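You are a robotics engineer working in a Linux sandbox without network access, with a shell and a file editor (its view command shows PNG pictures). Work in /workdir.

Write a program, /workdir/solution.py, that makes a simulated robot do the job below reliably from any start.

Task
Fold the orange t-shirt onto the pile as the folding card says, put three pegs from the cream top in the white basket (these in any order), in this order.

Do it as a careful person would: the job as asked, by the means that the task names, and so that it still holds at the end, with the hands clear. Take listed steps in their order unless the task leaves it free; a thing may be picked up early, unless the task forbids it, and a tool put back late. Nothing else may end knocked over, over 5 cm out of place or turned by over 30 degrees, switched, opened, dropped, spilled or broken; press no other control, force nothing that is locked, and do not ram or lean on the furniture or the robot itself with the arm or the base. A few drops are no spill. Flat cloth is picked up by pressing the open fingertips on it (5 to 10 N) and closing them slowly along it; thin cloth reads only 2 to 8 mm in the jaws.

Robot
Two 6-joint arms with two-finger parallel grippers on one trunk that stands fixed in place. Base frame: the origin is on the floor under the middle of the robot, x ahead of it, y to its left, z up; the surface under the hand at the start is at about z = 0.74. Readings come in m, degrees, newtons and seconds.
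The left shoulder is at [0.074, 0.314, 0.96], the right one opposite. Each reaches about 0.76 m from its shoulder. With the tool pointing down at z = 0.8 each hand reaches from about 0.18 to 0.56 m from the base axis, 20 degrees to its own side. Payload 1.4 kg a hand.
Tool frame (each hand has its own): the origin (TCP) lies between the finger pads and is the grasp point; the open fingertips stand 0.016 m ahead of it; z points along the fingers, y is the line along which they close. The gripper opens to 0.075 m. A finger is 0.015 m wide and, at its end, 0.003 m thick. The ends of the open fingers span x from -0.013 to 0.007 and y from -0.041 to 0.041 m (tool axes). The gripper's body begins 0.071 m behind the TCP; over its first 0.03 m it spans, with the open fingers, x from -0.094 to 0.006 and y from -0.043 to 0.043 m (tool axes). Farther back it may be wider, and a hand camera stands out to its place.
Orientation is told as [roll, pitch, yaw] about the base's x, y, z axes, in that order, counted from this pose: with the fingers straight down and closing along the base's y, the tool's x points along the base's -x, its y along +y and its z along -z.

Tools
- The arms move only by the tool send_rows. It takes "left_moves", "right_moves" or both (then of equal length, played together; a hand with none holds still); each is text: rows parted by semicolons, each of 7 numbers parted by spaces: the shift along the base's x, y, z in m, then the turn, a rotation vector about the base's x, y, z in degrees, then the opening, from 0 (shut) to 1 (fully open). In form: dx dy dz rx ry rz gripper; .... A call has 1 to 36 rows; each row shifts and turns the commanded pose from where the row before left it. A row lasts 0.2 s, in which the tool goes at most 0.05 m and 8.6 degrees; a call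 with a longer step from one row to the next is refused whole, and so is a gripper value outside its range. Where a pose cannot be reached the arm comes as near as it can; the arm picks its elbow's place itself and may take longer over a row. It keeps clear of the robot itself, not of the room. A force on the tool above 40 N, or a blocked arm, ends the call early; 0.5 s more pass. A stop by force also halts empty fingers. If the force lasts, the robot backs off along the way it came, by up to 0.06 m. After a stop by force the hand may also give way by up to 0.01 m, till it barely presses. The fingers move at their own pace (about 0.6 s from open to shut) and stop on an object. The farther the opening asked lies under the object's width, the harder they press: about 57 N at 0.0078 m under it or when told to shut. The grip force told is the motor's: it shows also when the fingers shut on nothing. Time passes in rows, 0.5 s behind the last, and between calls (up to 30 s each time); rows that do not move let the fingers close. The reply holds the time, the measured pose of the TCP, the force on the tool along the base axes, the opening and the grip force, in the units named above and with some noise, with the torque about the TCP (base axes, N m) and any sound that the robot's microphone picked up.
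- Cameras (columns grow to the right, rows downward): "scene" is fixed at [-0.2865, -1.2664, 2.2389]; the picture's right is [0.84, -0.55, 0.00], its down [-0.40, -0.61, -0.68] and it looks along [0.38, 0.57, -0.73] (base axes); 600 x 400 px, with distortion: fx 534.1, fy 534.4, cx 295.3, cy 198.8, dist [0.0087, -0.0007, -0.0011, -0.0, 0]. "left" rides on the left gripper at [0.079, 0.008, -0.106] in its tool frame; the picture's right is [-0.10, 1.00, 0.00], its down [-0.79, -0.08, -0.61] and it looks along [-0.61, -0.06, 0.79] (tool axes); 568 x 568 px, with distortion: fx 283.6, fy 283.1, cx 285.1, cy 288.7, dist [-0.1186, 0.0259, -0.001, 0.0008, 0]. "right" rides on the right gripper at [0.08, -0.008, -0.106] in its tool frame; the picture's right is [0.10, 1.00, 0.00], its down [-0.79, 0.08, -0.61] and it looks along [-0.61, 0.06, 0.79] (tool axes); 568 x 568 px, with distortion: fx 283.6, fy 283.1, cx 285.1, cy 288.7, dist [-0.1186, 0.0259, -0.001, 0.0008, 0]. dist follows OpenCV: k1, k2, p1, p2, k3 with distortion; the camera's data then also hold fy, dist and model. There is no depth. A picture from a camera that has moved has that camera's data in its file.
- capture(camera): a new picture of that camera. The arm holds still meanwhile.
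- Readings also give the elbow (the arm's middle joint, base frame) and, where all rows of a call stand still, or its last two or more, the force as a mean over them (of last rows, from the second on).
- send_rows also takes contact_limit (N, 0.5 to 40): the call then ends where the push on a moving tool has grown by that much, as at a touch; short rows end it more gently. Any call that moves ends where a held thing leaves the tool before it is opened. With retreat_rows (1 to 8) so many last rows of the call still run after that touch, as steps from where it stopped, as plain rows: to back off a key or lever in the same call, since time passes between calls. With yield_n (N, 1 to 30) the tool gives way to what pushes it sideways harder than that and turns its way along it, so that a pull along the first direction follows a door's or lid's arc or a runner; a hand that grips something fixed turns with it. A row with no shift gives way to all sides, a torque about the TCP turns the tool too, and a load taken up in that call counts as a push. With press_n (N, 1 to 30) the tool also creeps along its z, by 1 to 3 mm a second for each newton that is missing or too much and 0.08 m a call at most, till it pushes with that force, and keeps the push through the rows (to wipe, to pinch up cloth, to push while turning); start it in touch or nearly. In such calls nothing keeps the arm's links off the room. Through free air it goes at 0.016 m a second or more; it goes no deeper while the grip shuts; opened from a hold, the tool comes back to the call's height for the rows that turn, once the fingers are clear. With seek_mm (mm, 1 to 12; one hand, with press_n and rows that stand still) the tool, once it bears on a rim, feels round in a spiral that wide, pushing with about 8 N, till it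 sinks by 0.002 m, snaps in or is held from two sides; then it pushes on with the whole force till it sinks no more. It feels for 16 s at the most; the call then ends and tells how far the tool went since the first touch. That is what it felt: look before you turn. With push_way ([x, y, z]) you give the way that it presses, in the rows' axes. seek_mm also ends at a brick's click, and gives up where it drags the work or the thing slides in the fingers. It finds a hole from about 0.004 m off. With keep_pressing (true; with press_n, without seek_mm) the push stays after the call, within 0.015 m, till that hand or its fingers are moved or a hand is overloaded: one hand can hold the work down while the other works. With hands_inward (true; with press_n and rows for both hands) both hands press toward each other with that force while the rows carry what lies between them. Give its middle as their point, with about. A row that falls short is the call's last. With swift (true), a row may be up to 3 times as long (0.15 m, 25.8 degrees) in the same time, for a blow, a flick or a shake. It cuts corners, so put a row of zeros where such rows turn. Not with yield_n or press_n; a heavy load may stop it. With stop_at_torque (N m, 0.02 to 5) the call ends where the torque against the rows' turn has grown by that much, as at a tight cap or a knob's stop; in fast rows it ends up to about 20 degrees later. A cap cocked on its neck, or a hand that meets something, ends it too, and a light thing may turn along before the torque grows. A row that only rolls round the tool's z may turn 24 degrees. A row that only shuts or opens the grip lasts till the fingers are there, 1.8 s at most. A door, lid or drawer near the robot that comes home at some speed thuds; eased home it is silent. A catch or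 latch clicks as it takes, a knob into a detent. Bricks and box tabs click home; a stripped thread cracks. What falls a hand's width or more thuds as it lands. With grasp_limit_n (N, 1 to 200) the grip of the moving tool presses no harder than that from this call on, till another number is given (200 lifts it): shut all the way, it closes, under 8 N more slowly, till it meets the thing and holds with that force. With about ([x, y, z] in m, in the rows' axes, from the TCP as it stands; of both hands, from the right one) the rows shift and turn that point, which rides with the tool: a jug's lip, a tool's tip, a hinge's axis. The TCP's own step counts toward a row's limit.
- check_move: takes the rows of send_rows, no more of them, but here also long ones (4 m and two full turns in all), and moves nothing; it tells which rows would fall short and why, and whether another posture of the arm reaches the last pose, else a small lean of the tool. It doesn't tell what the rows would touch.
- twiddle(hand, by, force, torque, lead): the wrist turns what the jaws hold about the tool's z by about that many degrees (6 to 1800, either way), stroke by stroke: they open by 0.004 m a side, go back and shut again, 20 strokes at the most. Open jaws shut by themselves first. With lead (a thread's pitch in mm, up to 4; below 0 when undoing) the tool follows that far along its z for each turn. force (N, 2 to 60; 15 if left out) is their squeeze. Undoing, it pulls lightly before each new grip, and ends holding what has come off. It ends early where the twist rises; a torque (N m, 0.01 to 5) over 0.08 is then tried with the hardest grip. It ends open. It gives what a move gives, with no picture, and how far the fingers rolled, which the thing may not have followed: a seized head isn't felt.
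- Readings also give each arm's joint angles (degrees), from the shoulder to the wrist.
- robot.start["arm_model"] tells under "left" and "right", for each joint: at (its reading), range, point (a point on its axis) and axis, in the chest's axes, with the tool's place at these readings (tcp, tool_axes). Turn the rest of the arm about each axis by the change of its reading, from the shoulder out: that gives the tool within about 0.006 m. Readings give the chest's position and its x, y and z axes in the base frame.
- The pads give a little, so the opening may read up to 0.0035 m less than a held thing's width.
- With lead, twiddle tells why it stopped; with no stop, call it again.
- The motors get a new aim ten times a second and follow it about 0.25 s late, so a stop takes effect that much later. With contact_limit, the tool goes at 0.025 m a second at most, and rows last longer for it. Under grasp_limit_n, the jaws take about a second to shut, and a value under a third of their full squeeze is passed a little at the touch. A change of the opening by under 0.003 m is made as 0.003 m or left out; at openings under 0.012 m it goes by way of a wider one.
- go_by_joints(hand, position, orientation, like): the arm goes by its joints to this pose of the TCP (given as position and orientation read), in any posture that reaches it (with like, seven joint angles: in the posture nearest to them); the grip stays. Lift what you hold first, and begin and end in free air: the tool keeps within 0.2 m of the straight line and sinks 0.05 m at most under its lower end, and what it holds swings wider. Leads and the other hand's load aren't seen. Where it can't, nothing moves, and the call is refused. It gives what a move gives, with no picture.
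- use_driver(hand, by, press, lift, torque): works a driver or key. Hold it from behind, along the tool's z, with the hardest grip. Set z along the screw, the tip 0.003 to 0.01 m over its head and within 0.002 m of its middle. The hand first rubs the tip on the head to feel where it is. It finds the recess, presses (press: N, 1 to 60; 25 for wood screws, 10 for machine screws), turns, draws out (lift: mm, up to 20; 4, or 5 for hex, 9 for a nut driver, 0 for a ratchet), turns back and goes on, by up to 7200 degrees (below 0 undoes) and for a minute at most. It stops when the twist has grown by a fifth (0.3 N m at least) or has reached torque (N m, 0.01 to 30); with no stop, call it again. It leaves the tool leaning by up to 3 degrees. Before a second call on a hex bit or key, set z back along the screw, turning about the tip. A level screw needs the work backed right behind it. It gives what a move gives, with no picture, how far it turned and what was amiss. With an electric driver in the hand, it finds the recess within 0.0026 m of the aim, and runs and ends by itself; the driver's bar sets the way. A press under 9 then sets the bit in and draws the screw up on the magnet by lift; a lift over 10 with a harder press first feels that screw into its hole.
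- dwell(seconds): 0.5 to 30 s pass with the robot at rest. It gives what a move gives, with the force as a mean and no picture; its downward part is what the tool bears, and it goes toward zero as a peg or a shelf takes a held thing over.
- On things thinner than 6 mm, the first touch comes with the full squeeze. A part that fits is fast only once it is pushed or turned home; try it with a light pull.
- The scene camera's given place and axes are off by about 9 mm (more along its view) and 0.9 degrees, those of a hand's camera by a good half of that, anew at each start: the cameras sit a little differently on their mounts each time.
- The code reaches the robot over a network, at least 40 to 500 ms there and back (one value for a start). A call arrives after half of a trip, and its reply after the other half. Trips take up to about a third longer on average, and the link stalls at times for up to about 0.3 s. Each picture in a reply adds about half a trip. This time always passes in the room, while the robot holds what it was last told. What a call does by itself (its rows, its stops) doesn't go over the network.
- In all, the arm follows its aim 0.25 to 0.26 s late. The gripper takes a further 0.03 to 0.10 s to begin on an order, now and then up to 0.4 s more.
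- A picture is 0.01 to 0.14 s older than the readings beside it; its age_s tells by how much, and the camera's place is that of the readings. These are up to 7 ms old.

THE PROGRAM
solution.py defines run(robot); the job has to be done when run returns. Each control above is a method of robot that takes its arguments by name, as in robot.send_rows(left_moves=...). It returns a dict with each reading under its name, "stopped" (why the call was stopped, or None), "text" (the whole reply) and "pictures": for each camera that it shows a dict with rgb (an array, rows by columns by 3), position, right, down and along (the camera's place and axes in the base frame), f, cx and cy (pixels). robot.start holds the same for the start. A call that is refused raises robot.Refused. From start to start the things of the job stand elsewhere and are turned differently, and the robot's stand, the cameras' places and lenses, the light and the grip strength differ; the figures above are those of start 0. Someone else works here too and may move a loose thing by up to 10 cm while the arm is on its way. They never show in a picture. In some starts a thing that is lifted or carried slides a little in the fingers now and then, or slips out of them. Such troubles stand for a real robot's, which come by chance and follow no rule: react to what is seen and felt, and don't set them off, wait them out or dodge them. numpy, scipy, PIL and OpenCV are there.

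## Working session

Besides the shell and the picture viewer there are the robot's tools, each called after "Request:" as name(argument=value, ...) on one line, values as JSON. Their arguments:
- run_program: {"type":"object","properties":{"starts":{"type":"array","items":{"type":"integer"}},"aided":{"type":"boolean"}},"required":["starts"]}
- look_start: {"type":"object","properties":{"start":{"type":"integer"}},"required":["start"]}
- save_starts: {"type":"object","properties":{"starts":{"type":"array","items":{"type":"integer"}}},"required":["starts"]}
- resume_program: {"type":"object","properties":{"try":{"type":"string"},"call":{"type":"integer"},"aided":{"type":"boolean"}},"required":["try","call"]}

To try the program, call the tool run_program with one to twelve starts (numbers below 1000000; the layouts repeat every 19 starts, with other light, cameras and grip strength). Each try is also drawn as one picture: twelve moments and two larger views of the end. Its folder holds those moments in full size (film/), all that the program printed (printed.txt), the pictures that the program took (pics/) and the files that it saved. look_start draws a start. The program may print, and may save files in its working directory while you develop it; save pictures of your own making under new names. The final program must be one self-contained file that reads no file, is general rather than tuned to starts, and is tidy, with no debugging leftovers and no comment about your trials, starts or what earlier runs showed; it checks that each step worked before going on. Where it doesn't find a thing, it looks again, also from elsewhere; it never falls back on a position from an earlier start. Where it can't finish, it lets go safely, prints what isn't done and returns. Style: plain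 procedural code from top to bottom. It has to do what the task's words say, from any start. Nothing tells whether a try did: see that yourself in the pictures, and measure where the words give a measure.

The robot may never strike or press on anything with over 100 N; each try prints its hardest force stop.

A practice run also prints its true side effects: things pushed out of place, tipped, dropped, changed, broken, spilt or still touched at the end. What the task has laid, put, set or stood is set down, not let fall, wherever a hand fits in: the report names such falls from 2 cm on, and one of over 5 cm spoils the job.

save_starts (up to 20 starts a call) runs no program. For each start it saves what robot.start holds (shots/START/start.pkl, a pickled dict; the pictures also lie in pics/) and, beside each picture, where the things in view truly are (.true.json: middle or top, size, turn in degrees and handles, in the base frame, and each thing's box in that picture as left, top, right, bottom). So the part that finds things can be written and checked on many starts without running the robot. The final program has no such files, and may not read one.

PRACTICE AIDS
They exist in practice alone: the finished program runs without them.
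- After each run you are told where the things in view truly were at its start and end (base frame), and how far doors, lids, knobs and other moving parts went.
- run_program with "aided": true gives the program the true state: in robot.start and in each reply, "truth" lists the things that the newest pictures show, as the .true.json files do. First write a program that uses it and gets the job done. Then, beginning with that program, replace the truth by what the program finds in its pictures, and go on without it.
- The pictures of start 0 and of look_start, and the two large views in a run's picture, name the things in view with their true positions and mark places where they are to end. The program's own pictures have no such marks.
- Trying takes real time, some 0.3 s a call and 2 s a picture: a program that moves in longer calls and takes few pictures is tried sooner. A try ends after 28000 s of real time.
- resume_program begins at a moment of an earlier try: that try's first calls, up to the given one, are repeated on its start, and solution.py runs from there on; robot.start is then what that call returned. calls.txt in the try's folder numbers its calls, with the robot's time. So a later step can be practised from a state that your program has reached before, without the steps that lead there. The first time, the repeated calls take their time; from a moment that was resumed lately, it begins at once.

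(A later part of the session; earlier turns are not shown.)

```bash
cd /workdir && cat cloth.py half.py r1.py
```

```text
# ---------------------------------------------------------------- handling cloth

def level_pinch(job, hand, xy, yaw, end):
    """Tool axes that close along a level line across yaw, leaning about that line as little as the reach allows.

    The wrist has to keep this yaw as far as the place end. Returns the lean and the axes, or None.
    """
    out, out_at_end = bearing(xy - job[hand]["base"]), bearing(end - job[hand]["base"])
    ways = [way for way in sorted((yaw, yaw + np.pi), key=lambda angle: abs(wrap(angle - out)))
            if abs(wrap(way - out_at_end)) < 1.85]
    for lean in np.arange(0, 0.73, 0.04):
        for way in ways:
            axes = tool_axes(way, lean * np.sign(np.cos(way - out)))
            if reaches(job, hand, at(xy, CLOTH), axes, 0.07) and reaches(job, hand, at(xy, CLOTH + 0.04), axes):
                return lean, axes
    return None


def lift_off(job, hands, height=0.04, grip=None):
    move(job, (0.03, {hand: within_reach(job, hand, job[hand]["goal"][0] + height * UP, job[hand]["goal"][1]) + (grip,)
                      for hand in hands}))


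def rolled(axes, inward, roll):
    """The tool's axes with the outer finger lowered, so that it reaches the table beside the cloth."""
    return turn(roll * np.cross(at(inward, 0), UP)) @ axes


def lowest_corner(axes, opening=0.0):
    """How far the lowest corner of the fingertips lies under their middle."""
    return max(0.011 * axes[2, 0], -0.007 * axes[2, 0]) + abs(axes[2, 1]) * opening / 2


def touch_down(job, places, force, floor=CLOTH, clearance=0.04):
    """Presses the fingertips down; places gives each hand (middle between the fingers, axes, opening in m)."""
    tips = {hand: at(xy, floor + lowest_corner(axes)) for hand, (xy, axes, _) in places.items()}
    move(job, (FAST, {hand: within_reach(job, hand, tips[hand] + clearance * UP, axes) + (opening / FULL_OPEN,)
                      for hand, (_, axes, opening) in places.items()}),
         (0.018, {hand: (tips[hand] + 0.018 * UP, axes, None) for hand, (_, axes, _) in places.items()}))
    say("above", *miss(job, places))
    trim(job, places)
    play(job, {hand: [(tips[hand] + z * UP, axes, opening / FULL_OPEN, share * force)
                      for z, share in ((0.011, 0), (0.005, 0), (0, 0.15), (0, 0.55), (0, 1))]
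               for hand, (_, axes, opening) in places.items()})
    say("down", *miss(job, places))


def shut(job, hands, force):
    job["reply"] = job["robot"].send_rows(**{hand + "_moves": "0 0 0 0 0 0 0" for hand in hands}, grasp_limit_n=force)
    for hand in hands:
        job[hand]["grip"] = 0.0
        if job["reply"]["stopped"]:
            take_reading(job[hand], job["reply"], hand)
            job[hand]["goal"] = true_pose(job, hand)


def holding(job, hands, least=0.0008):
    return all(job["reply"][hand + "_width"] > least for hand in hands)


def shut_on_cloth(job, hands):
    """Shuts the fingers slowly, and once more with all their force where the cloth has given way between them."""
    shut(job, hands, 50)
    slack = [hand for hand in hands if holding(job, [hand]) and job["reply"][hand + "_gripper_force"] < 25]
    if slack:
        say("slack", [(job["reply"][hand + "_width"], job["reply"][hand + "_gripper_force"]) for hand in slack])
        wider = {hand: (job["reply"][hand + "_width"] + 0.004) / FULL_OPEN for hand in slack}
        job["robot"].send_rows(**{hand + "_moves": row_text([[0] * 6 + [wider[hand]]]) for hand in slack})
        shut(job, slack, 200)


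def pinch(job, least, grasp, floor=CLOTH, clearance=0.04):
    """Pinches up cloth till the jaws read as wide as least asks of each hand; returns the places pressed, or None.

    grasp(hand, deeper) gives a place to press, so much deeper in the cloth than the first one. A closing hand slides
    toward the finger that bears the load, so the other finger is set lower for the next attempt.
    """
    places, empty = {}, list(least)
    tilts, deeper = {hand: np.zeros(3) for hand in least}, dict.fromkeys(least, 0.0)
    for attempt in range(4):
        for hand in empty:
            xy, axes, opening = grasp(hand, deeper[hand])
            places[hand] = (xy, turn(tilts[hand]) @ axes, opening)
        touch_down(job, {hand: places[hand] for hand in empty}, PINCH_FORCE, floor, clearance)
        before = {hand: true_pose(job, hand)[0] for hand in empty}
        shut_on_cloth(job, empty)
        say("pinched", [job["reply"][hand + "_width"] for hand in empty], [job["reply"][hand + "_gripper_force"] for hand in empty], *miss(job, empty))
        empty = [hand for hand in empty if not holding(job, [hand], max(THINNEST, least[hand] - 0.0003 * attempt))]
        if not empty:
            return places
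        for hand in empty:
            line = places[hand][1][:, 1]
            tilts[hand] += np.clip(5 * (true_pose(job, hand)[0] - before[hand]) @ line, -0.06, 0.06) * np.cross(line, UP)
            deeper[hand] += 0.004 if holding(job, [hand], THINNEST) else 0.012
        leaving = empty if attempt < 3 else list(least)
        play(job, {hand: [job[hand]["goal"] + (share * places[hand][2] / FULL_OPEN, 2.0) for share in (0.4, 0.8, 1.2)]
                   for hand in leaving})
        lift_off(job, leaving, clearance)
    return None


def let_go(job, onward, opening=0.3):
    """Opens the fingers a little and strokes the cloth that they held out flat, each hand along its way in onward."""
    here = {hand: job[hand]["goal"] for hand in onward}
    steps = ((0.001, 0.001), (0.003, 0.001), (0.005, 0.0), (0.015, 0.0), (0.028, 0.001), (0.04, 0.005), (0.048, 0.018),
             (0.048, 0.045))
    carry(job, {hand: [within_reach(job, hand, here[hand][0] + at(d * onward[hand], z), here[hand][1], 0.4) + (opening,)
                       for d, z in steps] for hand in onward})


def feel_down(job, hand, tip, axes, grip, beyond=0.012):
    """Lowers the hand to this pose, or so much beyond it, and stops where it meets something."""
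    move(job, (0.025, {hand: (tip + 0.026 * UP, axes, grip)}))
    trim(job, [hand])
    play(job, {hand: [(tip + 0.02 * UP, axes, grip)]})
    for _ in range(3):
        heights = np.arange(min(true_pose(job, hand)[0][2], tip[2] + 0.02) - 0.003, tip[2] - beyond, -0.003)
        whole = len(heights) == 0 or play(job, {hand: [(at(tip, z), axes, grip) for z in heights]}, contact_limit=6)
        say("felt", whole, (true_pose(job, hand)[0] - tip) * 1000)
        if whole or true_pose(job, hand)[0][2] < tip[2] + 0.011:
            break


def put_down(job, hand, floor):
    """Lowers what the hand may still hold toward this level, opens the fingers and rises."""
    tip, axes = job[hand]["goal"]
    if job[hand]["grip"] == 0 and holding(job, [hand]):
        heights = np.arange(tip[2] - 0.005, floor, -0.005)
        play(job, {hand: [within_reach(job, hand, at(tip, z), axes) + (0.0,) for z in np.r_[tip[2], heights]]}, contact_limit=8)
    play(job, {hand: [job[hand]["goal"] + (0.5,)] * 3})
    lift_off(job, [hand], max(0.0, TABLE + 0.12 - job[hand]["goal"][0][2]))


def shifted(frame, u, v=0.0):
    return np.r_[to_world(frame, [u, v]), frame[2]]


def frame_at(middle, angle, own_middle=MIDDLE):
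    return np.r_[middle - own_middle[0] * heading(angle), angle]


def frames_between(first, last, own_middle=MIDDLE, lead=lambda share: share):
    """Frames that take the cloth's middle from one to the other while it turns evenly."""
    swing = wrap(last[2] - first[2])
    a, b = to_world(first, own_middle), to_world(last, own_middle)
    count = int(np.linalg.norm(b - a) / 0.02 + abs(swing) / 0.12) + 2
    return [frame_at(a + lead(share) * (b - a), first[2] + share * swing, own_middle) for share in np.linspace(0, 1, count)]


def slide(job, holds, frames, floor=CLOTH + 0.001, opening=0.008, clearance=0.04, force=SLIDE_FORCE):
    """Presses on the cloth and slides it through the frames; holds gives each hand its spot, first yaw and lean."""
    def place(hand, frame, spot):
        _, yaw, lean = holds[hand]
        axes = turn([-SIDE[hand] * lean, 0, 0]) @ tool_axes(yaw + frame[2] - frames[0][2])
        return within_reach(job, hand, at(to_world(frame, spot), floor), axes, 0.8)

    first = {hand: place(hand, frames[0], holds[hand][0]) for hand in holds}
    touch_down(job, {hand: (tip[:2], axes, opening) for hand, (tip, axes) in first.items()}, force, floor, clearance)
    paths = {hand: [place(hand, frame, to_frame(frames[0], first[hand][0])) + (opening / FULL_OPEN, force)
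                    for frame in frames[1:]] for hand in holds}
    carry(job, paths)
    say("slid", *miss(job, holds))
    if max(np.linalg.norm(shortfall(job, hand)[:2]) for hand in holds) > 0.006:
        trim(job, holds, np.array([1, 1, 0]))
        play(job, {hand: path[-1:] for hand, path in paths.items()})
        say("slid", *miss(job, holds))
    for hand in holds:
        job[hand]["goal"] = true_pose(job, hand)
    lift_off(job, holds, clearance)


# ---------------------------------------------------------------- measuring cloth

def track(views, frame, outline, sides=None, heights=(CLOTH, CLOTH)):
    """Fits the frame so that the views show these sides of the outline; also returns how many edge points agree."""
    seen = []
    for view in views:
        points, normals = edges_on_table(view, *heights)
        rays = points - view["place"]
        seen.append((points, normals, rays, (rays ** 2).sum(1) / -rays[:, 2] / view["f"]))
    prior = np.r_[0.04, 0.04, 0.15, [0.004] * 3 * len(views)] ** -2.0
    x = np.zeros(len(prior))
    for near in (0.04, 0.03, 0.02, 0.02, 0.012, 0.008, 0.005, 0.003, 0.002):
        normal, pull, agreeing = np.diag(prior), -x * prior, 0
        for k, (points, normals, rays, pixel) in enumerate(seen):
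            error, facing, gap = match_outline(frame + x[:3], outline, points, normals, sides)
            lever = points[:, :2] - frame[:2] - x[:2]
            slope = np.zeros((len(points), len(x)))
            slope[:, :3] = -np.c_[facing, lever[:, 0] * facing[:, 1] - lever[:, 1] * facing[:, 0]]
            slope[:, 3 + 3 * k:6 + 3 * k] = np.cross(rays, np.c_[facing, -(facing * rays[:, :2]).sum(1) / rays[:, 2]])
            error = error + slope[:, 3:] @ x[3:]
            weight = 1 / (1 + (gap / (near + 2 * pixel)) ** 2) ** 2 / (4 * pixel + 1.5 * near) ** 2
            normal += slope.T @ (slope * weight[:, None])
            pull -= slope.T @ (error * weight)
            agreeing += int((gap < near + 2 * pixel).sum())
        x += np.linalg.solve(normal, pull)
    return frame + x[:3], agreeing


def find_near(job, views, frame, outline, z):
    """The frame, turned by no more than 45 degrees from this one, where the views show this outline off the pile."""
    angles = np.degrees(frame[2]) + np.arange(-45, 46, 5)
    found, seen = find_shape(views, orange_votes, outline, angles, z, to_world(job["pile"], PILE))
    say("near", seen, (found - frame) * 1000)
    if seen < 0.4:
        raise Trouble("the t-shirt does not lie as it should")
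    return found


def overview(job, xy):
    """Pictures of this place from both hands."""
    views = visit(job, {hand: ([max(xy[0] - 0.03, 0.26), xy[1] + SIDE[hand] * 0.13, 0.96], 0.0, 0.04) for hand in HANDS})
    keep(*views)
    return views


def look_at(job, hand, xy, yaw=None, height=0.34):
    """A picture that shows this place clear of the fingers, from about so high over the table."""
    yaw = bearing(xy - job[hand]["base"]) if yaw is None else yaw
    for lean in np.arange(0, 1.2, 0.04):
        high = height * min(1.0, 1.25 - 0.8 * lean)
        axes = tool_axes(yaw, lean)
        tip = at(xy - high * np.tan(min(lean + 0.22, 1.0)) * heading(yaw), TABLE + high) + axes @ [-0.08, 0, 0.106 + TIP]
        if reaches(job, hand, tip, axes, 0.08):
            break
    tip, axes = within_reach(job, hand, at(tip, max(tip[2], TABLE + 0.1)), axes)
    travel(job, {hand: (tip, axes, 1.0)})
    view = look(job, hand)
    keep(view)
    return view


def clip_outline(outline, side, limit):
    """The outline with what lies beyond v = side * limit folded away."""
    points = []
    for a, b in zip(outline, np.roll(outline, -1, 0)):
        da, db = side * a[1] - limit, side * b[1] - limit
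        if da <= 0:
            points.append(a)
        if da * db < 0:
            points.append(a + (b - a) * da / (da - db))
    return np.array(points)


def sides_within(outline, side, limit):
    return np.minimum(side * outline[:, 1], side * np.roll(outline, -1, 0)[:, 1]) < limit - 1e-6


def edges_facing(views, frame, angle, heights, least):
    """The cloth's edge points, as u and v in the frame, that face the way of this angle in it."""
    seen = [edges_on_table(view, *heights) for view in views]
    return np.vstack([to_frame(frame, points[normals @ heading(frame[2] + angle) > least]) for points, normals in seen])


def fold_line(views, frame, side, along=(0.02, 0.4), heights=STRIP_HEIGHTS):
    """How far from the frame's middle line the folded edge on this side lies, as a function of u."""
    uv = edges_facing(views, frame, side * np.pi / 2, heights, 0.85) * [1, side]
    u, v = uv[(uv[:, 0] > along[0]) & (uv[:, 0] < along[1]) & (np.abs(uv[:, 1] - HALF_WIDTH) < 0.045)].T
    say("  line", side, along, len(u))
    if len(u) < 8:
        return np.poly1d([HALF_WIDTH])
    line = np.array([0.0, np.median(v)])
    if np.ptp(u) > 0.5 * np.ptp(along):
        for near in (0.03, 0.015, 0.008, 0.005):
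            line = np.polyfit(u, v, 1, w=1 / (1 + ((v - np.polyval(line, u)) / near) ** 2))
    return np.poly1d(line)


def centred(views, frame, along, heights=STRIP_HEIGHTS):
    """The frame moved onto the line midway between the folded edges along this stretch, and the width there."""
    left, right = (fold_line(views, frame, side, along, heights) for side in (1, -1))
    middle = (left - right) / 2
    say("WIDTH", (left + right)(along), middle(along))
    return np.r_[to_world(frame, [0, middle(0)]), frame[2] + np.arctan(middle(1) - middle(0))], (left + right)(np.mean(along))


def filled(outline):
    """Points all over a shape, no more than about 3 cm apart."""
    rim = np.vstack([np.linspace(a, b, int(np.linalg.norm(b - a) / 0.03) + 2)[:-1]
                     for a, b in zip(outline, np.roll(outline, -1, 0))])
    middle = rim.mean(0)
    return np.vstack([middle + share * (rim - middle) for share in (1.0, 0.8, 0.55, 0.3)])


def clearance(things, points):
    """The least distance from these points to the things, each a frame with its half length and half width."""
    gaps = [np.abs(to_frame(frame, points)) - half for frame, half in things]
    return min([np.min(np.linalg.norm(np.maximum(gap, 0), axis=1) + np.minimum(gap.max(1), 0)) for gap in gaps] + [1.0])


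def crowding(job, things, points):
    """0 where these points lie on the table and well off the things, and growing quickly where they do not."""
    return 30 * (max(0.0, 0.02 - clearance(things, points)) + max(0.0, job["edge"] + 0.005 - points[:, 0].min()))


def strain(job, poses):
    """How far the hands have to lean and fall short for these poses."""
    worst = 0.0
    for hand, (tip, axes) in poses.items():
        place, leaned = within_reach(job, hand, tip, axes, 0.7)
        if inverse(job[hand], place, leaned)[1] < 0.07:
            return np.inf
        worst = max(worst, np.linalg.norm(turn_vector(leaned @ axes.T)) + 40 * np.linalg.norm(place - tip))
    return worst


# ---------------------------------------------------------------- folding along the length

# How the strip's hem and the packet's open end are pinched.
HEM_END = {"heights": STRIP_HEIGHTS, "opening": 0.044, "roll": 0.06, "floor": CLOTH, "clearance": 0.04}
OPEN_END = {"heights": PACKET_HEIGHTS, "opening": 0.052, "roll": 0.11, "floor": CLOTH + 0.002, "clearance": 0.055}


def side_by_side(frame, u, z, v=LANE, further=0.0):
    """Both hands over the cloth's edges, leaning away from each other so far that the arms keep clear, or further."""
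    lean = 0.46 + 9 * max(0.059 - v, 0.0) + further
    return {hand: (at(to_world(frame, [u, SIDE[hand] * v]), z), tool_axes(frame[2] - SIDE[hand] * np.pi / 2, lean))
            for hand in HANDS}


def turning_hands(first):
    """The hand nearer to the strip's hem and the one nearer to its collar."""
    return ("right", "left") if np.sin(first[2]) > 0 else ("left", "right")


def far_hold(job, first, goal):
    """The spot, as near to the collar as the reach allows, by which to turn the strip, and how far off it comes to lie."""
    near, far = turning_hands(first)
    for spot in np.linspace([0.34, 0.045], [0.26, 0.01], 5) * [1, SIDE[near]]:
        distance = np.linalg.norm(to_world(goal, spot) - job[far]["base"])
        if distance < 0.63:
            break
    return spot, distance


def folding_place(job, first):
    """A free place for the strip, hem toward the robot, where both hands reach well."""
    home, best = to_world(first, MIDDLE), (np.inf, None)
    points = filled(STRIP)
    for angle in np.arange(-0.3, 0.46, 0.15):
        for y in home[1] + np.arange(-0.12, 0.161, 0.02):
            frame = frame_at([0.0, y], angle)
            frame[0] += max(job["edge"] + 0.015 - to_world(frame, STRIP)[:, 0].min(),
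                            0.25 - min(tip[0] for tip, _ in side_by_side(frame, 0.018, CLOTH).values()))
            spot, distance = far_hold(job, first, frame)
            cost = (0.3 * abs(angle) + 0.6 * abs(y - home[1]) + 2 * (0.34 - spot[0]) + 20 * max(distance - 0.63, 0.0)
                    + 10 * max(np.linalg.norm(to_world(frame, [0.21, 0.07]) - job["right"]["base"]) - 0.53, 0.0)
                    + max(crowding(job, things_on_table(job), to_world(step, points)) for step in turning(first, frame)[3::3] + [frame]))
            if cost < best[0]:
                cost += max(strain(job, side_by_side(frame, 0.018, CLOTH)), strain(job, side_by_side(frame, 0.33, CLOTH + 0.03)))
                best = min(best, (cost, frame), key=lambda pair: pair[0])
    if best[1] is None:
        raise Trouble("there is no place within reach to fold the t-shirt")
    say("folding place", best[0], best[1], to_world(best[1], MIDDLE) - home, far_hold(job, first, best[1]))
    return best[1]


def turning(first, last):
    return frames_between(first, last, lead=lambda share: np.sin(share * np.pi / 2))


def steady_yaw(job, hand, spot, first, last):
    """The yaw to begin with so that the wrist has most room to turn with the cloth."""
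    return np.mean([bearing(to_world(frame, spot) - job[hand]["base"]) for frame in (first, last)]) - wrap(last[2] - first[2]) / 2


def look_at_strip(job, strip):
    views = overview(job, to_world(strip, [0.12, 0]))
    return measure_strip(views, find_near(job, views, strip, STRIP, STRIP_HEIGHTS[1])), views


def turn_strip(job, strip):
    """Slides the strip round till its hem is toward the robot; returns its frame and the pictures that show it."""
    goal = folding_place(job, strip)
    near, far = turning_hands(strip)
    spots = ((near, [0.055, -SIDE[near] * 0.04], 0.5), (far, far_hold(job, strip, goal)[0], 0.15))
    stage("turned")
    for _ in range(3):
        slide(job, {hand: (spot, steady_yaw(job, hand, spot, strip, goal), lean) for hand, spot, lean in spots},
              turning(strip, goal), CLOTH + 0.002)
        strip, views = look_at_strip(job, goal)
        say("TURNED", (strip - goal) * 1000)
        if np.linalg.norm(strip[:2] - goal[:2]) < 0.045 and abs(wrap(strip[2] - goal[2])) < 0.2:
            mark(job, "turned", shirt=strip)
            return strip, views
    raise Trouble("the t-shirt does not turn round")


def end_grasp(job, hand, frame, edge, lane, opening, roll):
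    """A pinch with one finger just off the cloth's near end and the other on it, leaning no more than the reach asks."""
    poses = [side_by_side(frame, edge + opening / 2 - 0.005, CLOTH, lane, further)[hand] for further in np.arange(0, 0.3, 0.04)]
    poses = [(tip, rolled(axes, heading(frame[2]), roll)) for tip, axes in poses]
    tip, axes = within_reach(job, hand, *max(poses, key=lambda pose: min(inverse(job[hand], *pose)[1], 0.07)))
    return tip[:2], axes, opening


def pinch_end(job, views, frame, end, least):
    """Pinches all layers at both corners of the near end, which lies about at the frame's origin.

    Returns the frame between the hands, how far that lies left of the cloth's middle line, and half the distance between
    the hands; or None.
    """
    middle, width = centred(views, frame, (0.0, 0.1), end["heights"])
    frame = np.r_[to_world(middle, [0.03, 0]) - 0.03 * heading(frame[2]), frame[2]]
    lane = np.clip(width / 2 - VAR["inset"], 0.055, 0.063)
    uv = edges_facing(views, frame, np.pi, (TABLE + 0.004, TABLE + 0.008), 0.5)
    seen = {hand: uv[(np.abs(uv - [0, SIDE[hand] * (lane + 0.005)]) < [0.04, 0.011]).all(1), 0] for hand in HANDS}
    edges = {hand: np.median(u) if len(u) else 0.0 for hand, u in seen.items()}
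    say("END", lane, {hand: np.percentile(u, [10, 50, 90]) * 1000 for hand, u in seen.items() if len(u)})
    places = pinch(job, dict.fromkeys(HANDS, least),
                   lambda hand, deeper: end_grasp(job, hand, frame, edges[hand], max(lane - deeper / 2, 0.052),
                                                  min(end["opening"] + deeper, 0.066), end["roll"]),
                   end["floor"], end["clearance"])
    if places is None:
        return None
    left, right = (to_frame(frame, places[hand][0])[1] for hand in HANDS)
    u = np.mean([to_frame(frame, true_pose(job, hand)[0])[0] for hand in HANDS])
    return shifted(frame, u, (left + right) / 2), (left + right) / 2, (left - right) / 2


def within_roll(job, hand, tip, axes):
    """The axes turned about the fingers as far as the wrist's range asks."""
    q, (least, most) = inverse(job[hand], tip, axes)[0], job[hand]["range"][5]
    return turn((np.clip(q[5], least + 0.09, most - 0.09) - q[5]) * true_forward(job[hand], q)[3][5]) @ axes


def carry_end(job, way):
    """Both hands carry the end that they hold through these (frame, z, half the distance between the hands)."""
    paths = {hand: [] for hand in HANDS}
    for i, (frame, z, v) in enumerate(way, 1):
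        for hand, (tip, axes) in side_by_side(frame, 0.0, z, v).items():
            axes = between(job[hand]["goal"] + (0,), (tip, axes, 0), min(i / 4, 1))[1]
            paths[hand].append(within_reach(job, hand, tip, within_roll(job, hand, tip, axes), 0.7) + (0.0,))
    if not (carry(job, paths) and holding(job, HANDS)):
        raise Trouble("the hands could not carry the t-shirt's end")


def arch(first, last, top, bottom, v, power):
    """A way for carry_end that leads from one frame to the other and falls ever more steeply."""
    return [(first + share * (last - first), bottom + (top - bottom) * (1 - share ** power), v)
            for share in np.sin(np.linspace(0, 1.2, 15)[1:]) / np.sin(1.2)]


def half_fold(job, strip, views):
    """Lifts the hem, which draws the collar nearer, and lays it over the shoulders; returns the packet's frame."""
    held = pinch_end(job, views, strip, HEM_END, 0.0025)
    if held is None:
        strip, views = look_at_strip(job, strip)
        held = pinch_end(job, views, strip, HEM_END, 0.0018)
    if held is None:
        raise Trouble("the fingers do not get hold of the hem")
    (hem, aside, v), height = held, 0.18
    carry_end(job, [(hem, CLOTH + z, v + 0.02 * z) for z in np.linspace(0.014, height, 8)])
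    views = [look(job, hand) for hand in HANDS]
    keep(*views, tag="up")
    collar = np.minimum(STRIP[:, 0], np.roll(STRIP[:, 0], -1)) > 0.4
    drawn = track(views, shifted(strip, 0.064 - height), STRIP, collar, STRIP_HEIGHTS)[0]
    drawn = centred(views, drawn, (0.31, 0.42))[0]
    say("NECK", to_frame(strip, to_world(drawn, NECK)), drawn[2] - strip[2])
    carry_end(job, arch(hem, shifted(drawn, NECK[0] - VAR["short"], aside), CLOTH + height, CLOTH + 0.017, v + 0.004, 2.5))
    say("half end", *miss(job, HANDS))
    trim(job, [hand for hand in HANDS if shortfall(job, hand)[2] < 0], VAR["half trim"] * UP)
    let_go(job, {hand: heading(drawn[2] + SIDE[hand] * VAR["fan"]) for hand in HANDS})
    return shifted(drawn, NECK[0] - 0.08)

import json
def resume(robot, folder, tag):
    n, job, extra = pickle.load(open(f"/workdir/runs/{folder}/mark_{tag}.pkl", "rb"))
    old = pickle.load(open(f"/workdir/runs/{folder}/log.pkl", "rb"))[:n + 1]
    LOG[:0] = old
    job["robot"], job["reply"] = robot, [r for _, _, r in old if "left_width" in r][-1]
    views = [v for t, v in pickle.load(open(f"/workdir/runs/{folder}/shots.pkl", "rb")) if t == tag][-2:]
    return job, extra, views


def shut_on_cloth(job, hands):
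    goals = {hand: job[hand]["goal"] for hand in hands}
    w = job[hands[0]]["grip"] * FULL_OPEN
    inward = {hand: goals[hand][1][:2, 1] * np.sign(goals[hand][1][0, 1]) for hand in hands}
    if VAR["film"]: snap(job, "film", *hands)
    for part in VAR["steps"]:
        play(job, {hand: [(goals[hand][0] + at(VAR["advance"] * (w - o) / 2 * inward[hand], 0),
                           rolled(goals[hand][1], inward[hand], min(VAR["roll"] * (w / o - 1), VAR["ramp"])), o / FULL_OPEN, VAR["force"])
                          for o in part] for hand in hands})
        say("step", part[-1], *miss(job, hands), [job["reply"][hand + "_force"] for hand in hands])
        if VAR["film"]: snap(job, "film", *hands)
    shut(job, hands, 50)
    snap(job, "film", *hands)


def run(robot):
    VAR.update(BASE, **json.load(open("/workdir/var.json")))
    say("variant", VAR)
    job, extra, views = resume(robot, VAR["from"], "end")
    global PINCH_FORCE
    PINCH_FORCE = VAR["force"]
    first, aside, v = pinch_end(job, views, shifted(extra["shirt"], 0.1) - [0, 0, np.pi], dict(OPEN_END, roll=VAR["roll"], opening=VAR["opening"]), 0.0013)
    carry_end(job, [(shifted(first, 0.3 * z), CLOTH + z, v + 0.03 * z) for z in np.linspace(0.016, 0.06, 3)])
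    say("low", [job["reply"][hand + "_width"] for hand in HANDS])
    snap(job, "film", *HANDS)
```

```bash
cd /workdir && cat see.py fold.py exp.py dev.py
```

```text
# ---------------------------------------------------------------- finding the basket and the pegs

def tint(view):
    """How much bluer each pixel is than the cream table top."""
    if "tint" not in view:
        r, g, b = np.moveaxis(np.log(smooth(view) + 4), -1, 0)
        blue = b - (r + g) / 2
        view["tint"] = blue - np.percentile(blue[bare_mask(view) > 0], 30)
    return view["tint"]


def white_votes(view):
    bare = cv2.erode(bare_mask(view), np.ones((7, 7), np.uint8))
    return np.clip((cv2.GaussianBlur(tint(view), (0, 0), 1.5) - 0.055) / 0.03, -1, 1) * bare - orange_mask(view)


def blue_things(view, z=TABLE):
    """Each blue thing that the picture shows on this level: its frame, its half length and half width."""
    blue = (tint(view) > 0.55) & (smooth(view)[..., 2] > 1.15 * smooth(view)[..., 1])
    _, labels, stats, _ = cv2.connectedComponentsWithStats(
        cv2.morphologyEx(blue.astype(np.uint8), cv2.MORPH_CLOSE, np.ones((5, 5), np.uint8)))
    things = []
    for label, (left, top, width, height, area) in enumerate(stats[1:], 1):
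        if area < 40 or min(left, top) < 2 or left + width > labels.shape[1] - 2 or top + height > labels.shape[0] - 2:
            continue
        points = on_level(view, sight_lines(view, np.argwhere(labels == label)[:, ::-1]), z + 0.007)[:, :2]
        frame = np.r_[points.mean(0), bearing(np.linalg.eigh(np.cov(points.T))[1][:, 1])]
        low, high = np.percentile(to_frame(frame, points), [0.5, 99.5], axis=0)
        if np.linalg.norm(at(frame, z) - view["place"]) < 0.7:
            things.append((np.r_[to_world(frame, (low + high) / 2), frame[2]], (high - low) / 2))
    return things


def find_pegs(views):
    """The pegs' frames, best seen first, and the other blue things."""
    things = [thing for view in views for thing in blue_things(view)]
    others = [(frame, half) for frame, half in things if 0.03 < half[1] and half[0] < 0.12]
    pegs = []
    for frame, half in sorted(things, key=lambda thing: abs(thing[1][0] - PEG[0]) + abs(thing[1][1] - PEG[1])):
        known = others + [(peg, PEG) for peg in pegs]
        if 0.018 < half[0] < 0.052 and half[1] < 0.022 and clearance(known, frame[None, :2]) > 0.01:
            pegs.append(frame)
    return pegs, others


def look_around(job, round_):
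    """Pictures of the table to the left and to the right of the shirt's first place; other ones in each round."""
    y = to_world(job["first"], MIDDLE)[1]
    sides = {"left": min(y + 0.5, 0.42), "right": y - 0.42}
    views = []
    for x, z, inward, yaw in (((0.29, 1.0, 0.04, 0.0), (0.44, 0.97, -0.04, 0.0)),
                              ((0.3, 1.0, 0.2, 0.0), (0.36, 0.98, -0.02, -0.45)))[round_ % 2]:
        travel(job, {hand: within_reach(job, hand, np.array([x, sides[hand] - SIDE[hand] * inward, z]),
                                        tool_axes(SIDE[hand] * yaw)) + (1.0,) for hand in HANDS})
        views += [look(job, hand) for hand in HANDS]
    keep(*views)
    return views


def find_basket(job, views):
    """The basket's frame and how well it is seen. The cards behind the pile are white too and are left out."""
    cards = to_world(np.r_[to_world(job["first"], MIDDLE), 0], [[-2, -0.1], [2, -0.1], [2, -2], [-2, -2]])
    return find_shape(views, white_votes, BASKET, range(0, 180, 5), BASKET_RIM, cards)


def find_things(job, shirt):
    """Finds the pile, the basket and the pegs."""
    views = []
    for round_ in range(2):
        views += look_around(job, round_)
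        pile, pile_seen = find_shape(views, orange_votes, PILE, range(-45, 46, 5), TABLE + 0.025, to_world(shirt, OUTLINE))
        job["pile"] = track(views, pile, PILE, heights=PILE_HEIGHTS)[0]
        job["basket"], basket_seen = find_basket(job, views)
        job["pegs"], job["others"] = find_pegs(views)
        say("THINGS", pile_seen, basket_seen, job["pile"], job["basket"], job["pegs"], len(job["others"]))
        if pile_seen > 0.55 and basket_seen > 0.65 and len(job["pegs"]) >= 3:
            break
    if pile_seen < 0.4:
        raise Trouble("the pile is not to be seen")


def things_on_table(job):
    return [(job["pile"], PILE[1]), (job["basket"], BASKET[1])] + [(peg, PEG) for peg in job["pegs"]] + job["others"]


# ---------------------------------------------------------------- finding the shirt and the pile

def find_shirt(job):
    """The flat shirt's rough frame and the pictures that show it."""
    views = []
    for x, y, z, yaw, lean in ((0.3, 0.195, 1.02, 0.35, 0.25), (0.36, 0.3, 1.04, 0.0, 0.35), (0.28, 0.36, 1.04, 0.7, 0.3)):
        views += visit(job, {hand: ([x, SIDE[hand] * y - 0.075, z], -SIDE[hand] * yaw - 0.05, lean) for hand in HANDS})
        shirt, seen = find_shape(views, orange_votes, OUTLINE, range(0, 360, 5), CLOTH)
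        say("shirt seen", seen)
        if seen > 0.5:
            return shirt, views
    raise Trouble("the t-shirt is not to be seen")


def survey(job):
    """Finds the flat shirt and calibrates arms and cameras on it."""
    shirt, views = find_shirt(job)
    shirt, agreeing = calibrate(job, views, shirt)
    x, y = to_world(shirt, [0.23, 0.0])
    for dx, dy, z, yaw, lean in ((-0.10, 0.36, 0.98, 1.2, 0.2), (0.0, 0.2, 0.87, 1.0, 0.2), (-0.13, 0.15, 0.86, 0.0, 0.0),
                                 (-0.12, 0.16, 0.93, -0.5, 0.0)):
        views += visit(job, {hand: ([x + dx, y + SIDE[hand] * dy, z], -SIDE[hand] * yaw, lean) for hand in HANDS})
        if yaw > 1.1:
            views.append(look(job, "scene"))
    shirt, agreeing = calibrate(job, views, shirt)
    spots = {hand: within_reach(job, hand, at([x - 0.08, y + SIDE[hand] * 0.12], CLOTH), tool_axes(0.0)) for hand in HANDS}
    touch_down(job, {hand: (tip[:2], axes, 0.0) for hand, (tip, axes) in spots.items()}, 8.0)
    for _ in range(3):
        light = [hand for hand in HANDS if job["reply"][hand + "_force"][2] < 6.5]
        if light:
            play(job, {hand: [(job[hand]["goal"][0] - 0.008 * UP, job[hand]["goal"][1], 0.0, 8.0)] for hand in light})
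    shirt, agreeing = calibrate(job, views, shirt, [(hand, read_joints(job["reply"], hand)) for hand in HANDS])
    say("calibrated", agreeing, [true_pose(job, hand)[0] for hand in HANDS])
    lift_off(job, HANDS, 0.12)
    if sum(agreeing) < 400:
        raise Trouble("the t-shirt does not lie flat")
    job["first"], job["edge"] = shirt, to_world(shirt, OUTLINE)[:, 0].min() - 0.02
    return shirt


# ---------------------------------------------------------------- folding the sides in

# Where a side is pinched, how far inside that spot the pinch truly holds, and how far out the crease is to lie there.
HEM_GRASP = {"spot": np.array([0.013, 0.1525]), "hold": np.array([0.001, -0.032]), "crease": 0.085, "along": (-0.02, 0.2),
             "inward": np.array([0.0, -1.0]), "slants": (0.0, 0.2, -0.2, 0.4, -0.4), "rest": 0.007,
             "least": 0.002}
SLEEVE_GRASP = {"spot": np.array([0.3335, 0.2385]), "hold": np.array([0.003, -0.0385]), "crease": 0.098, "along": (0.24, 0.44),
                "inward": np.array([-0.7, -0.7]), "slants": (0.28, 0.0, 0.5, -0.26, 0.7, -0.52), "rest": 0.016,
                "least": THINNEST}


def flap_parts(shirt):
    """Which hand takes the hem's corner and which the sleeve's tip."""
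    return dict(zip(HANDS, (SLEEVE_GRASP, HEM_GRASP) if np.sin(shirt[2]) > 0 else (HEM_GRASP, SLEEVE_GRASP)))


def flap_grasp(job, shirt, side, hand, part, deeper):
    """The pinch nearest to the hem's corner or the sleeve's tip, and at least so deep, that the hand reaches."""
    best = (np.inf, None)
    end = to_world(shirt, (part["spot"] + part["hold"]) * [1, -side] + [0, side * (2 * part["crease"] - 0.04)])
    for inset in np.arange(deeper, 0.06, 0.004):
        xy = to_world(shirt, (part["spot"] + inset * part["inward"]) * [1, side])
        for slant in part["slants"]:
            cost = 40 * inset + 0.7 * abs(slant - part["slants"][0])
            found = level_pinch(job, hand, xy, shirt[2] - side * slant, end) if cost < best[0] else None
            if found and cost + found[0] < best[0]:
                inward = found[1][:2, 1] * np.sign(found[1][:2, 1] @ (to_world(shirt, MIDDLE) - xy))
                best = (cost + found[0], (xy, rolled(found[1], inward, 0.05), PINCH))
                note = (hand, inset, slant, "lean", round(np.degrees(found[0])), "yaw", round(np.degrees(bearing(found[1][:, 1])) - 90))  # dev
    if best[1] is None:
        raise Trouble("a side of the t-shirt is out of reach")
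    say("grasp", *note)
    return best[1]


def fold_over(job, shirt, side, parts):
    """Lifts these parts of one side and lays them over onto the back; returns the frame that the shirt is drawn to."""
    places = pinch(job, {hand: part["least"] for hand, part in parts.items()},
                   lambda hand, deeper: flap_grasp(job, shirt, side, hand, parts[hand], deeper))
    if places is None:
        return shirt
    flip, onward = np.array([1, side]), -side * heading(shirt[2] + np.pi / 2)
    paths, strokes = {hand: [] for hand in parts}, {}
    for hand, part in parts.items():
        start, spot = (to_frame(shirt, point) * flip for point in (true_pose(job, hand)[0], places[hand][0]))
        held, axis = spot + part["hold"], part["crease"] + 0.010
        upright = tool_axes(bearing(places[hand][1][:, 1]) - np.pi / 2)
        for t in np.linspace(0.2, np.pi, 14):
            share = t / np.pi
            r = (start[1] - axis) * (1 - share) + max(held[1] - part["crease"], 0.02) * share
            uv = np.array([start[0] * (1 - share) + held[0] * share, axis + r * np.cos(t)])
            z = 0.007 + (0.7 * (1 - 0.28 * share) * r + 0.008) * np.sin(t) + (part["rest"] - 0.007) * share ** 3
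            axes = between((0, places[hand][1], 0), (0, upright, 0), share)[1]
            paths[hand].append(within_reach(job, hand, at(to_world(shirt, uv * flip), CLOTH + z), axes, 0.8) + (0.0,))
        strokes[hand] = onward * min(1 + 30 * (part["spot"][1] - spot[1]), 1.6)
    carry(job, paths)
    say("end", *miss(job, parts))
    trim(job, [hand for hand in parts if shortfall(job, hand)[2] < 0], 0.8 * UP)
    let_go(job, strokes)
    return shirt - np.r_[0.008 * onward, 0]


def unfolded_parts(views, shirt, side):
    """The parts of this side that still lie outside the crease, each with its outermost spot."""
    parts = {}
    for hand, part in flap_parts(shirt).items():
        points = grid(shirt, part["along"], sorted((side * 0.13, side * (part["spot"][1] + 0.02))), 0.004)
        votes = sum(sample(view, orange_votes(view), points, CLOTH + 0.005) for view in views)
        uv = to_frame(shirt, points[votes > 0.5]) * [1, side]
        say("unfolded", hand, len(uv))
        if len(uv) > 30:
            spot = uv[np.argmax(uv @ [-0.2 * (part is HEM_GRASP), 1])] + [0.01 * (part is HEM_GRASP), -0.014]
            parts[hand] = dict(part, spot=spot, inward=np.array([0.0, -1.0]))
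    return parts


def fold_side(job, shirt, side, outline, sides=None):
    """Folds this side in till nothing of it lies outside; the shirt is then known by these sides of the outline."""
    parts = flap_parts(shirt)
    for _ in range(3):
        shirt = fold_over(job, shirt, side, parts)
        views = overview(job, to_world(shirt, MIDDLE))
        shirt = track(views, shirt, outline, sides)[0]
        parts = unfolded_parts(views, shirt, side)
        if not parts:
            return shirt, views
    raise Trouble("a side of the t-shirt does not stay folded in")


def place_for_far_flap(job, shirt, side, shape):
    """A free place for the shirt, as near to the robot as can be, where both hands reach its far side."""
    home, square, best = to_world(shirt, MIDDLE), np.sign(np.sin(shirt[2])) * np.pi / 2, (np.inf, None)
    points = filled(shape)
    for swing in (0.0, 0.12, 0.24, 0.36):
        for y in home[1] + np.arange(-0.04, 0.201, 0.02):
            frame = frame_at([0.0, y], shirt[2] + wrap(square * (1 + swing / (np.pi / 2)) - shirt[2]))
            frame[0] += max(job["edge"] + 0.005, 0.218) - to_world(frame, shape)[:, 0].min()
            far = max(np.linalg.norm(to_world(frame, part["spot"] * [1, -side]) - job[hand]["base"])
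                      for hand, part in flap_parts(frame).items())
            cost = (8 * max(far - 0.55, 0.0) + 0.6 * abs(y - home[1]) + 0.5 * swing
                    + max(crowding(job, things_on_table(job), to_world(between, points)) for between in ((frame + shirt) / 2, frame)))
            best = min(best, (cost, frame), key=lambda pair: pair[0])
    say("far flap place", best[0], to_world(best[1], MIDDLE) - home, np.degrees(best[1][2]))
    return best[1]


def measure_strip(views, shirt):
    """The frame of the shirt with both sides folded in, from the middle of its hem along its middle line."""
    return centred(views, track(views, shirt, STRIP, heights=STRIP_HEIGHTS)[0], (0.02, 0.4))[0]


def fold_sides(job, shirt):
    """Folds the near side in, draws the shirt nearer and folds the far side in."""
    stage("flat")
    views = overview(job, to_world(shirt, MIDDLE))
    shirt = track(views, find_near(job, views, shirt, OUTLINE, CLOTH), OUTLINE)[0]
    side = np.sign(to_frame(shirt, np.zeros(2))[1])
    rest = clip_outline(OUTLINE, side, 0.04)
    flat_sides = sides_within(rest, side, 0.04)
    stage("near")
    shirt, views = fold_side(job, shirt, side, rest, flat_sides)
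    near = fold_line(views, shirt, side)
    say("NEAR", near([0, 0.42]))
    mark(job, "near", shirt=shirt)
    goal = place_for_far_flap(job, shirt, side, clip_outline(OUTLINE, side, HALF_WIDTH))
    spots = {hand: 0.34 if part is SLEEVE_GRASP else 0.05 for hand, part in flap_parts(shirt).items()}
    slide(job, {hand: ([u, side * (near(u) - 0.03)], -SIDE[hand], 0.0) for hand, u in spots.items()}, frames_between(shirt, goal))
    stage("slid")
    shirt = track(overview(job, to_world(goal, MIDDLE)), goal, rest, flat_sides)[0]
    say("SLID", (shirt - goal) * 1000)
    mark(job, "slid", shirt=shirt)
    stage("far")
    shirt, views = fold_side(job, shirt, -side, STRIP)
    strip = measure_strip(views, shirt)
    mark(job, "far", shirt=strip)
    return strip


BASE = {"short": 0.03, "fan": 0.25, "inset": 0.031, "half trim": 0.6, "open end": {}, "behind": 0.028, "landing": 0.066, "rest": 0.016,
        "stroke": 1.1, "flip fan": 0.1, "cloth": True, "pegs": True}
VARIANTS = {}


def run(robot):
    job = begin(robot)
    VAR.update(BASE, **VARIANTS.get(start_number(), {}))
    say("variant", VAR)
    steps = ["the t-shirt is not folded onto the pile", "the pegs are not in the basket"]
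    try:
        shirt = survey(job)
        job["true0"] = truth_frame(truth("orange t-shirt"))  # dev
        stage("around")
        find_things(job, shirt)
        mark(job, "survey", shirt=shirt)
        if VAR["cloth"]:  # dev
            strip, views = turn_strip(job, fold_sides(job, shirt))
            lay_on_pile(job, turn_packet(job, half_fold(job, strip, views)))
        steps.pop(0)
        if VAR["pegs"]:  # dev
            gather_pegs(job)
    except (Trouble, robot.Refused) as trouble:
        print(f"Not done: {' and '.join(steps)}, as {trouble}.")
        say("TROUBLE", traceback.format_exc()[-900:])
        free_hands(job)
    park(job, HANDS)


# ================================================================ development only
import os, pickle, time, sys, traceback
np.set_printoptions(precision=4, suppress=True, linewidth=200)
LOG, T0, JOB = [], time.time(), {}
def say(*a):
    with open("say.txt", "a") as f: print(*a, file=f)
class Spy:
    def __init__(self, robot):
        self.robot, self.start, self.n, self.refused = robot, robot.start, 0, robot.Refused
        self.Refused = robot.Refused
        LOG.append(("start", {}, robot.start))
    def __getattr__(self, name):
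        def call(**kw):
            r = getattr(self.robot, name)(**kw); self.n += 1
            LOG.append((name, kw, r))
            if "t" in r:
                extra = [l for l in r["text"].split("\n") if any(w in l for w in ("reach", "sound", "heard", "itself", "left the", "slid"))]
                say(f"  #{self.n} {name} {[k for k in kw if 'moves' not in k]} t={r['t']} wall={time.time()-T0:.0f} stop={r['stopped']}", *[f"| {h[0]} {r[h+'_position']} F{r[h+'_force']} w{r[h+'_width']} {r[h+'_gripper_force']}" for h in HANDS if h + "_moves" in kw], *extra)
            return r
        return call
def start_number():
    return int(os.getcwd().split("start")[-1].split("_")[0])
def truth(name):
    for _, _, r in LOG[::-1]:
        for t in r.get("truth", []):
            if t["name"] == name and "centre" in t: return t
def truth_frame(T):
    c = np.array(T['own_corners'])[:, :2]; o = (c[0] + c[1]) / 2; u = (c[2] + c[3]) / 2 - o
    v = (c[0] - c[1]) + (c[3] - c[2]); u2 = np.array([v[1], -v[0]]); u = u2 * np.sign(u2 @ u)
    return np.r_[o, bearing(u)]
SHOTS, STAGE = [], ["survey"]
def stage(tag): STAGE[0] = tag
def snap(job, tag, *names):
    for n in names: keep(look(job, n), tag=tag)
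def keep(*views, tag=None):
    for v in views: SHOTS.append((tag or STAGE[0], {k: x for k, x in v.items() if k not in ("smooth", "edges", "tint")}))
def miss(job, hands):
    out = []
    for h in hands:
        tip, axes = true_pose(job, h)
        out += [h[0], np.round((tip - job[h]["goal"][0]) * 1000, 1), "rot", np.round(np.degrees(axes.T @ turn_vector(axes @ job[h]["goal"][1].T)), 1)]
    return out
def as_mine(job, t, turn_by=0):
    return np.r_[to_world(job["first"], to_frame(job["true0"], np.array((t.get("centre") or t["top"])[:2]))), wrap(np.radians(t["yaw"] + turn_by) + wrap(job["first"][2] - job["true0"][2]))]
def all_truth(): return [t for _, _, r in LOG for t in r.get("truth", [])]
def true_pile(job):
    T = [t for t in all_truth() if t["name"] == "folded orange t-shirt" and "centre" in t and t["centre"][2] > 0.76]
    return as_mine(job, T[-1], 90) if T and "true0" in job else np.zeros(3)
def true_on_pile():
    A = [t for t in all_truth() if "centre" in t]; P = [t for t in A if t["name"] == "folded orange t-shirt" and t["centre"][2] > .76]; S = [t for t in A if t["name"] == "orange t-shirt"][-1]
    if not P: return None
    f = np.r_[P[-1]["centre"][:2], np.radians(P[-1]["yaw"] + 90)]; C = 1000 * to_frame(f, np.array(S["corners"])); C = C[np.argsort(np.arctan2(C[:, 1], C[:, 0]))]
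    return (1000 * to_frame(f, np.array(S["centre"]))).round().tolist(), round(1000 * bearing(C[1] - C[0] + C[2] - C[3])), round(1000 * (bearing(C[3] - C[0]) - np.pi / 2)), "top", round(1000 * (S["top_z"] - .782))
def true_stack():
    A = [t for t in all_truth() if t["name"] == "folded orange t-shirt" and "centre" in t]; P = [t for t in A if t["centre"][2] > .76]; Q = [t for t in A if t["centre"][2] < .76]
    return (np.round(1000 * to_frame(np.r_[P[-1]["centre"][:2], np.radians(P[-1]["yaw"] + 90)], np.array(Q[-1]["centre"]))), Q[-1]["yaw"] - P[-1]["yaw"]) if P and Q else None
def true_peg(job, found):
    T = [as_mine(job, t) for t in LOG[-1][2].get("truth", []) if t["name"] == "peg"]
    return min([(found - t)[:2] * 1000 for t in T], key=np.linalg.norm) if T else None
def mark(job, tag, **extra):
    state = {k: v for k, v in job.items() if k not in ("robot", "reply", "opening views")}
    pickle.dump((job["robot"].n, state, extra), open(f"mark_{tag}.pkl", "wb"))
    say("MARK", tag, "call", job["robot"].n)
_run = run
def run(robot):
    try:
        _run(Spy(robot))
    except Exception:
        say(traceback.format_exc()); print(traceback.format_exc()[-300:])
    finally:
        pickle.dump(SHOTS, open("shots.pkl", "wb"))
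        pickle.dump([(a, b, {k: v for k, v in c.items() if k != "pictures"}) for a, b, c in LOG], open("log.pkl", "wb"))
def mock_patch(m):
    global track, fold_line, find_shape, blue_things
    fold_line = lambda *a, **k: np.poly1d([0.092])
    track = lambda views, frame, *a, **k: (frame, 100)
    _find = find_shape
    find_shape = lambda views, votes, outline, *a: (JOB.get('job', {}).get('pile', m.pile), 1.0) if outline is PILE else (m.basket, 1.0) if outline is BASKET else _find(views, votes, outline, *a)
    blue_things = lambda view: [(p.copy(), PEG) for p in m.pegs] + m.trays
    global unfolded_parts, print_patches, find_near, within_reach, true_on_pile
    global check_laid
    unfolded_parts = check_laid = lambda *a: {}
    true_on_pile = lambda: 0
    print_patches = lambda view, f, z: np.c_[np.full(6, 0.07 + 0.01 * (z > 0.79)), np.linspace(-0.06, 0.06, 6), [1, 2, 3, 1, 2, 3]]
    find_near = lambda job, views, frame, *a: frame
    _within = within_reach
    def within_reach(job, hand, tip, axes, *a):
        out = _within(job, hand, tip, axes, *a); caller = sys._getframe(1).f_code.co_name; gap = np.linalg.norm(out[0] - tip)
        if gap > 0.005 and caller in ("place", "pose", "fold_over", "carry_end", "end_grasp", "pat", "push_pile", "let_go"):
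            if os.environ.get("V"): print(STAGE[0], caller, hand, tip, out[0] - tip, np.degrees(inverse(job[hand], tip, axes)[0]).round())
            m.short[STAGE[0], caller, hand] = max(round(gap * 1000), m.short.get((STAGE[0], caller, hand), 0))
        return out
    m.short = {}
    global edges_facing, begin
    edges_facing = lambda *a: np.array([[0, LANE], [0, -LANE]] * 3)
    _begin = begin
    def begin(robot):
        JOB["job"] = _begin(robot); return JOB["job"]
    global set_down
    _set = set_down
    def set_down(job, *a):
        p = _set(job, *a); m.pegs[m.last] = p.copy(); return p
    global pick_peg
    _pick = pick_peg
    def pick_peg(job, hand, peg):
        m.last = int(np.argmin([np.linalg.norm((p - peg)[:2]) for p in m.pegs])); m.width = 0.012; return _pick(job, hand, peg)
def profile(job, tag):
    P = job["pile"]; axes = tool_axes(P[2] - np.pi / 2, 0.62)
    travel(job, {"left": within_reach(job, "left", at(to_world(P, [0, 0.2]), 0.9), axes) + (1.0,)})
    travel(job, {"left": within_reach(job, "left", at(to_world(P, [0, 0.2]), 0.805), axes) + (1.0,)})
    snap(job, tag, "left"); lift_off(job, ["left"], 0.1)
```

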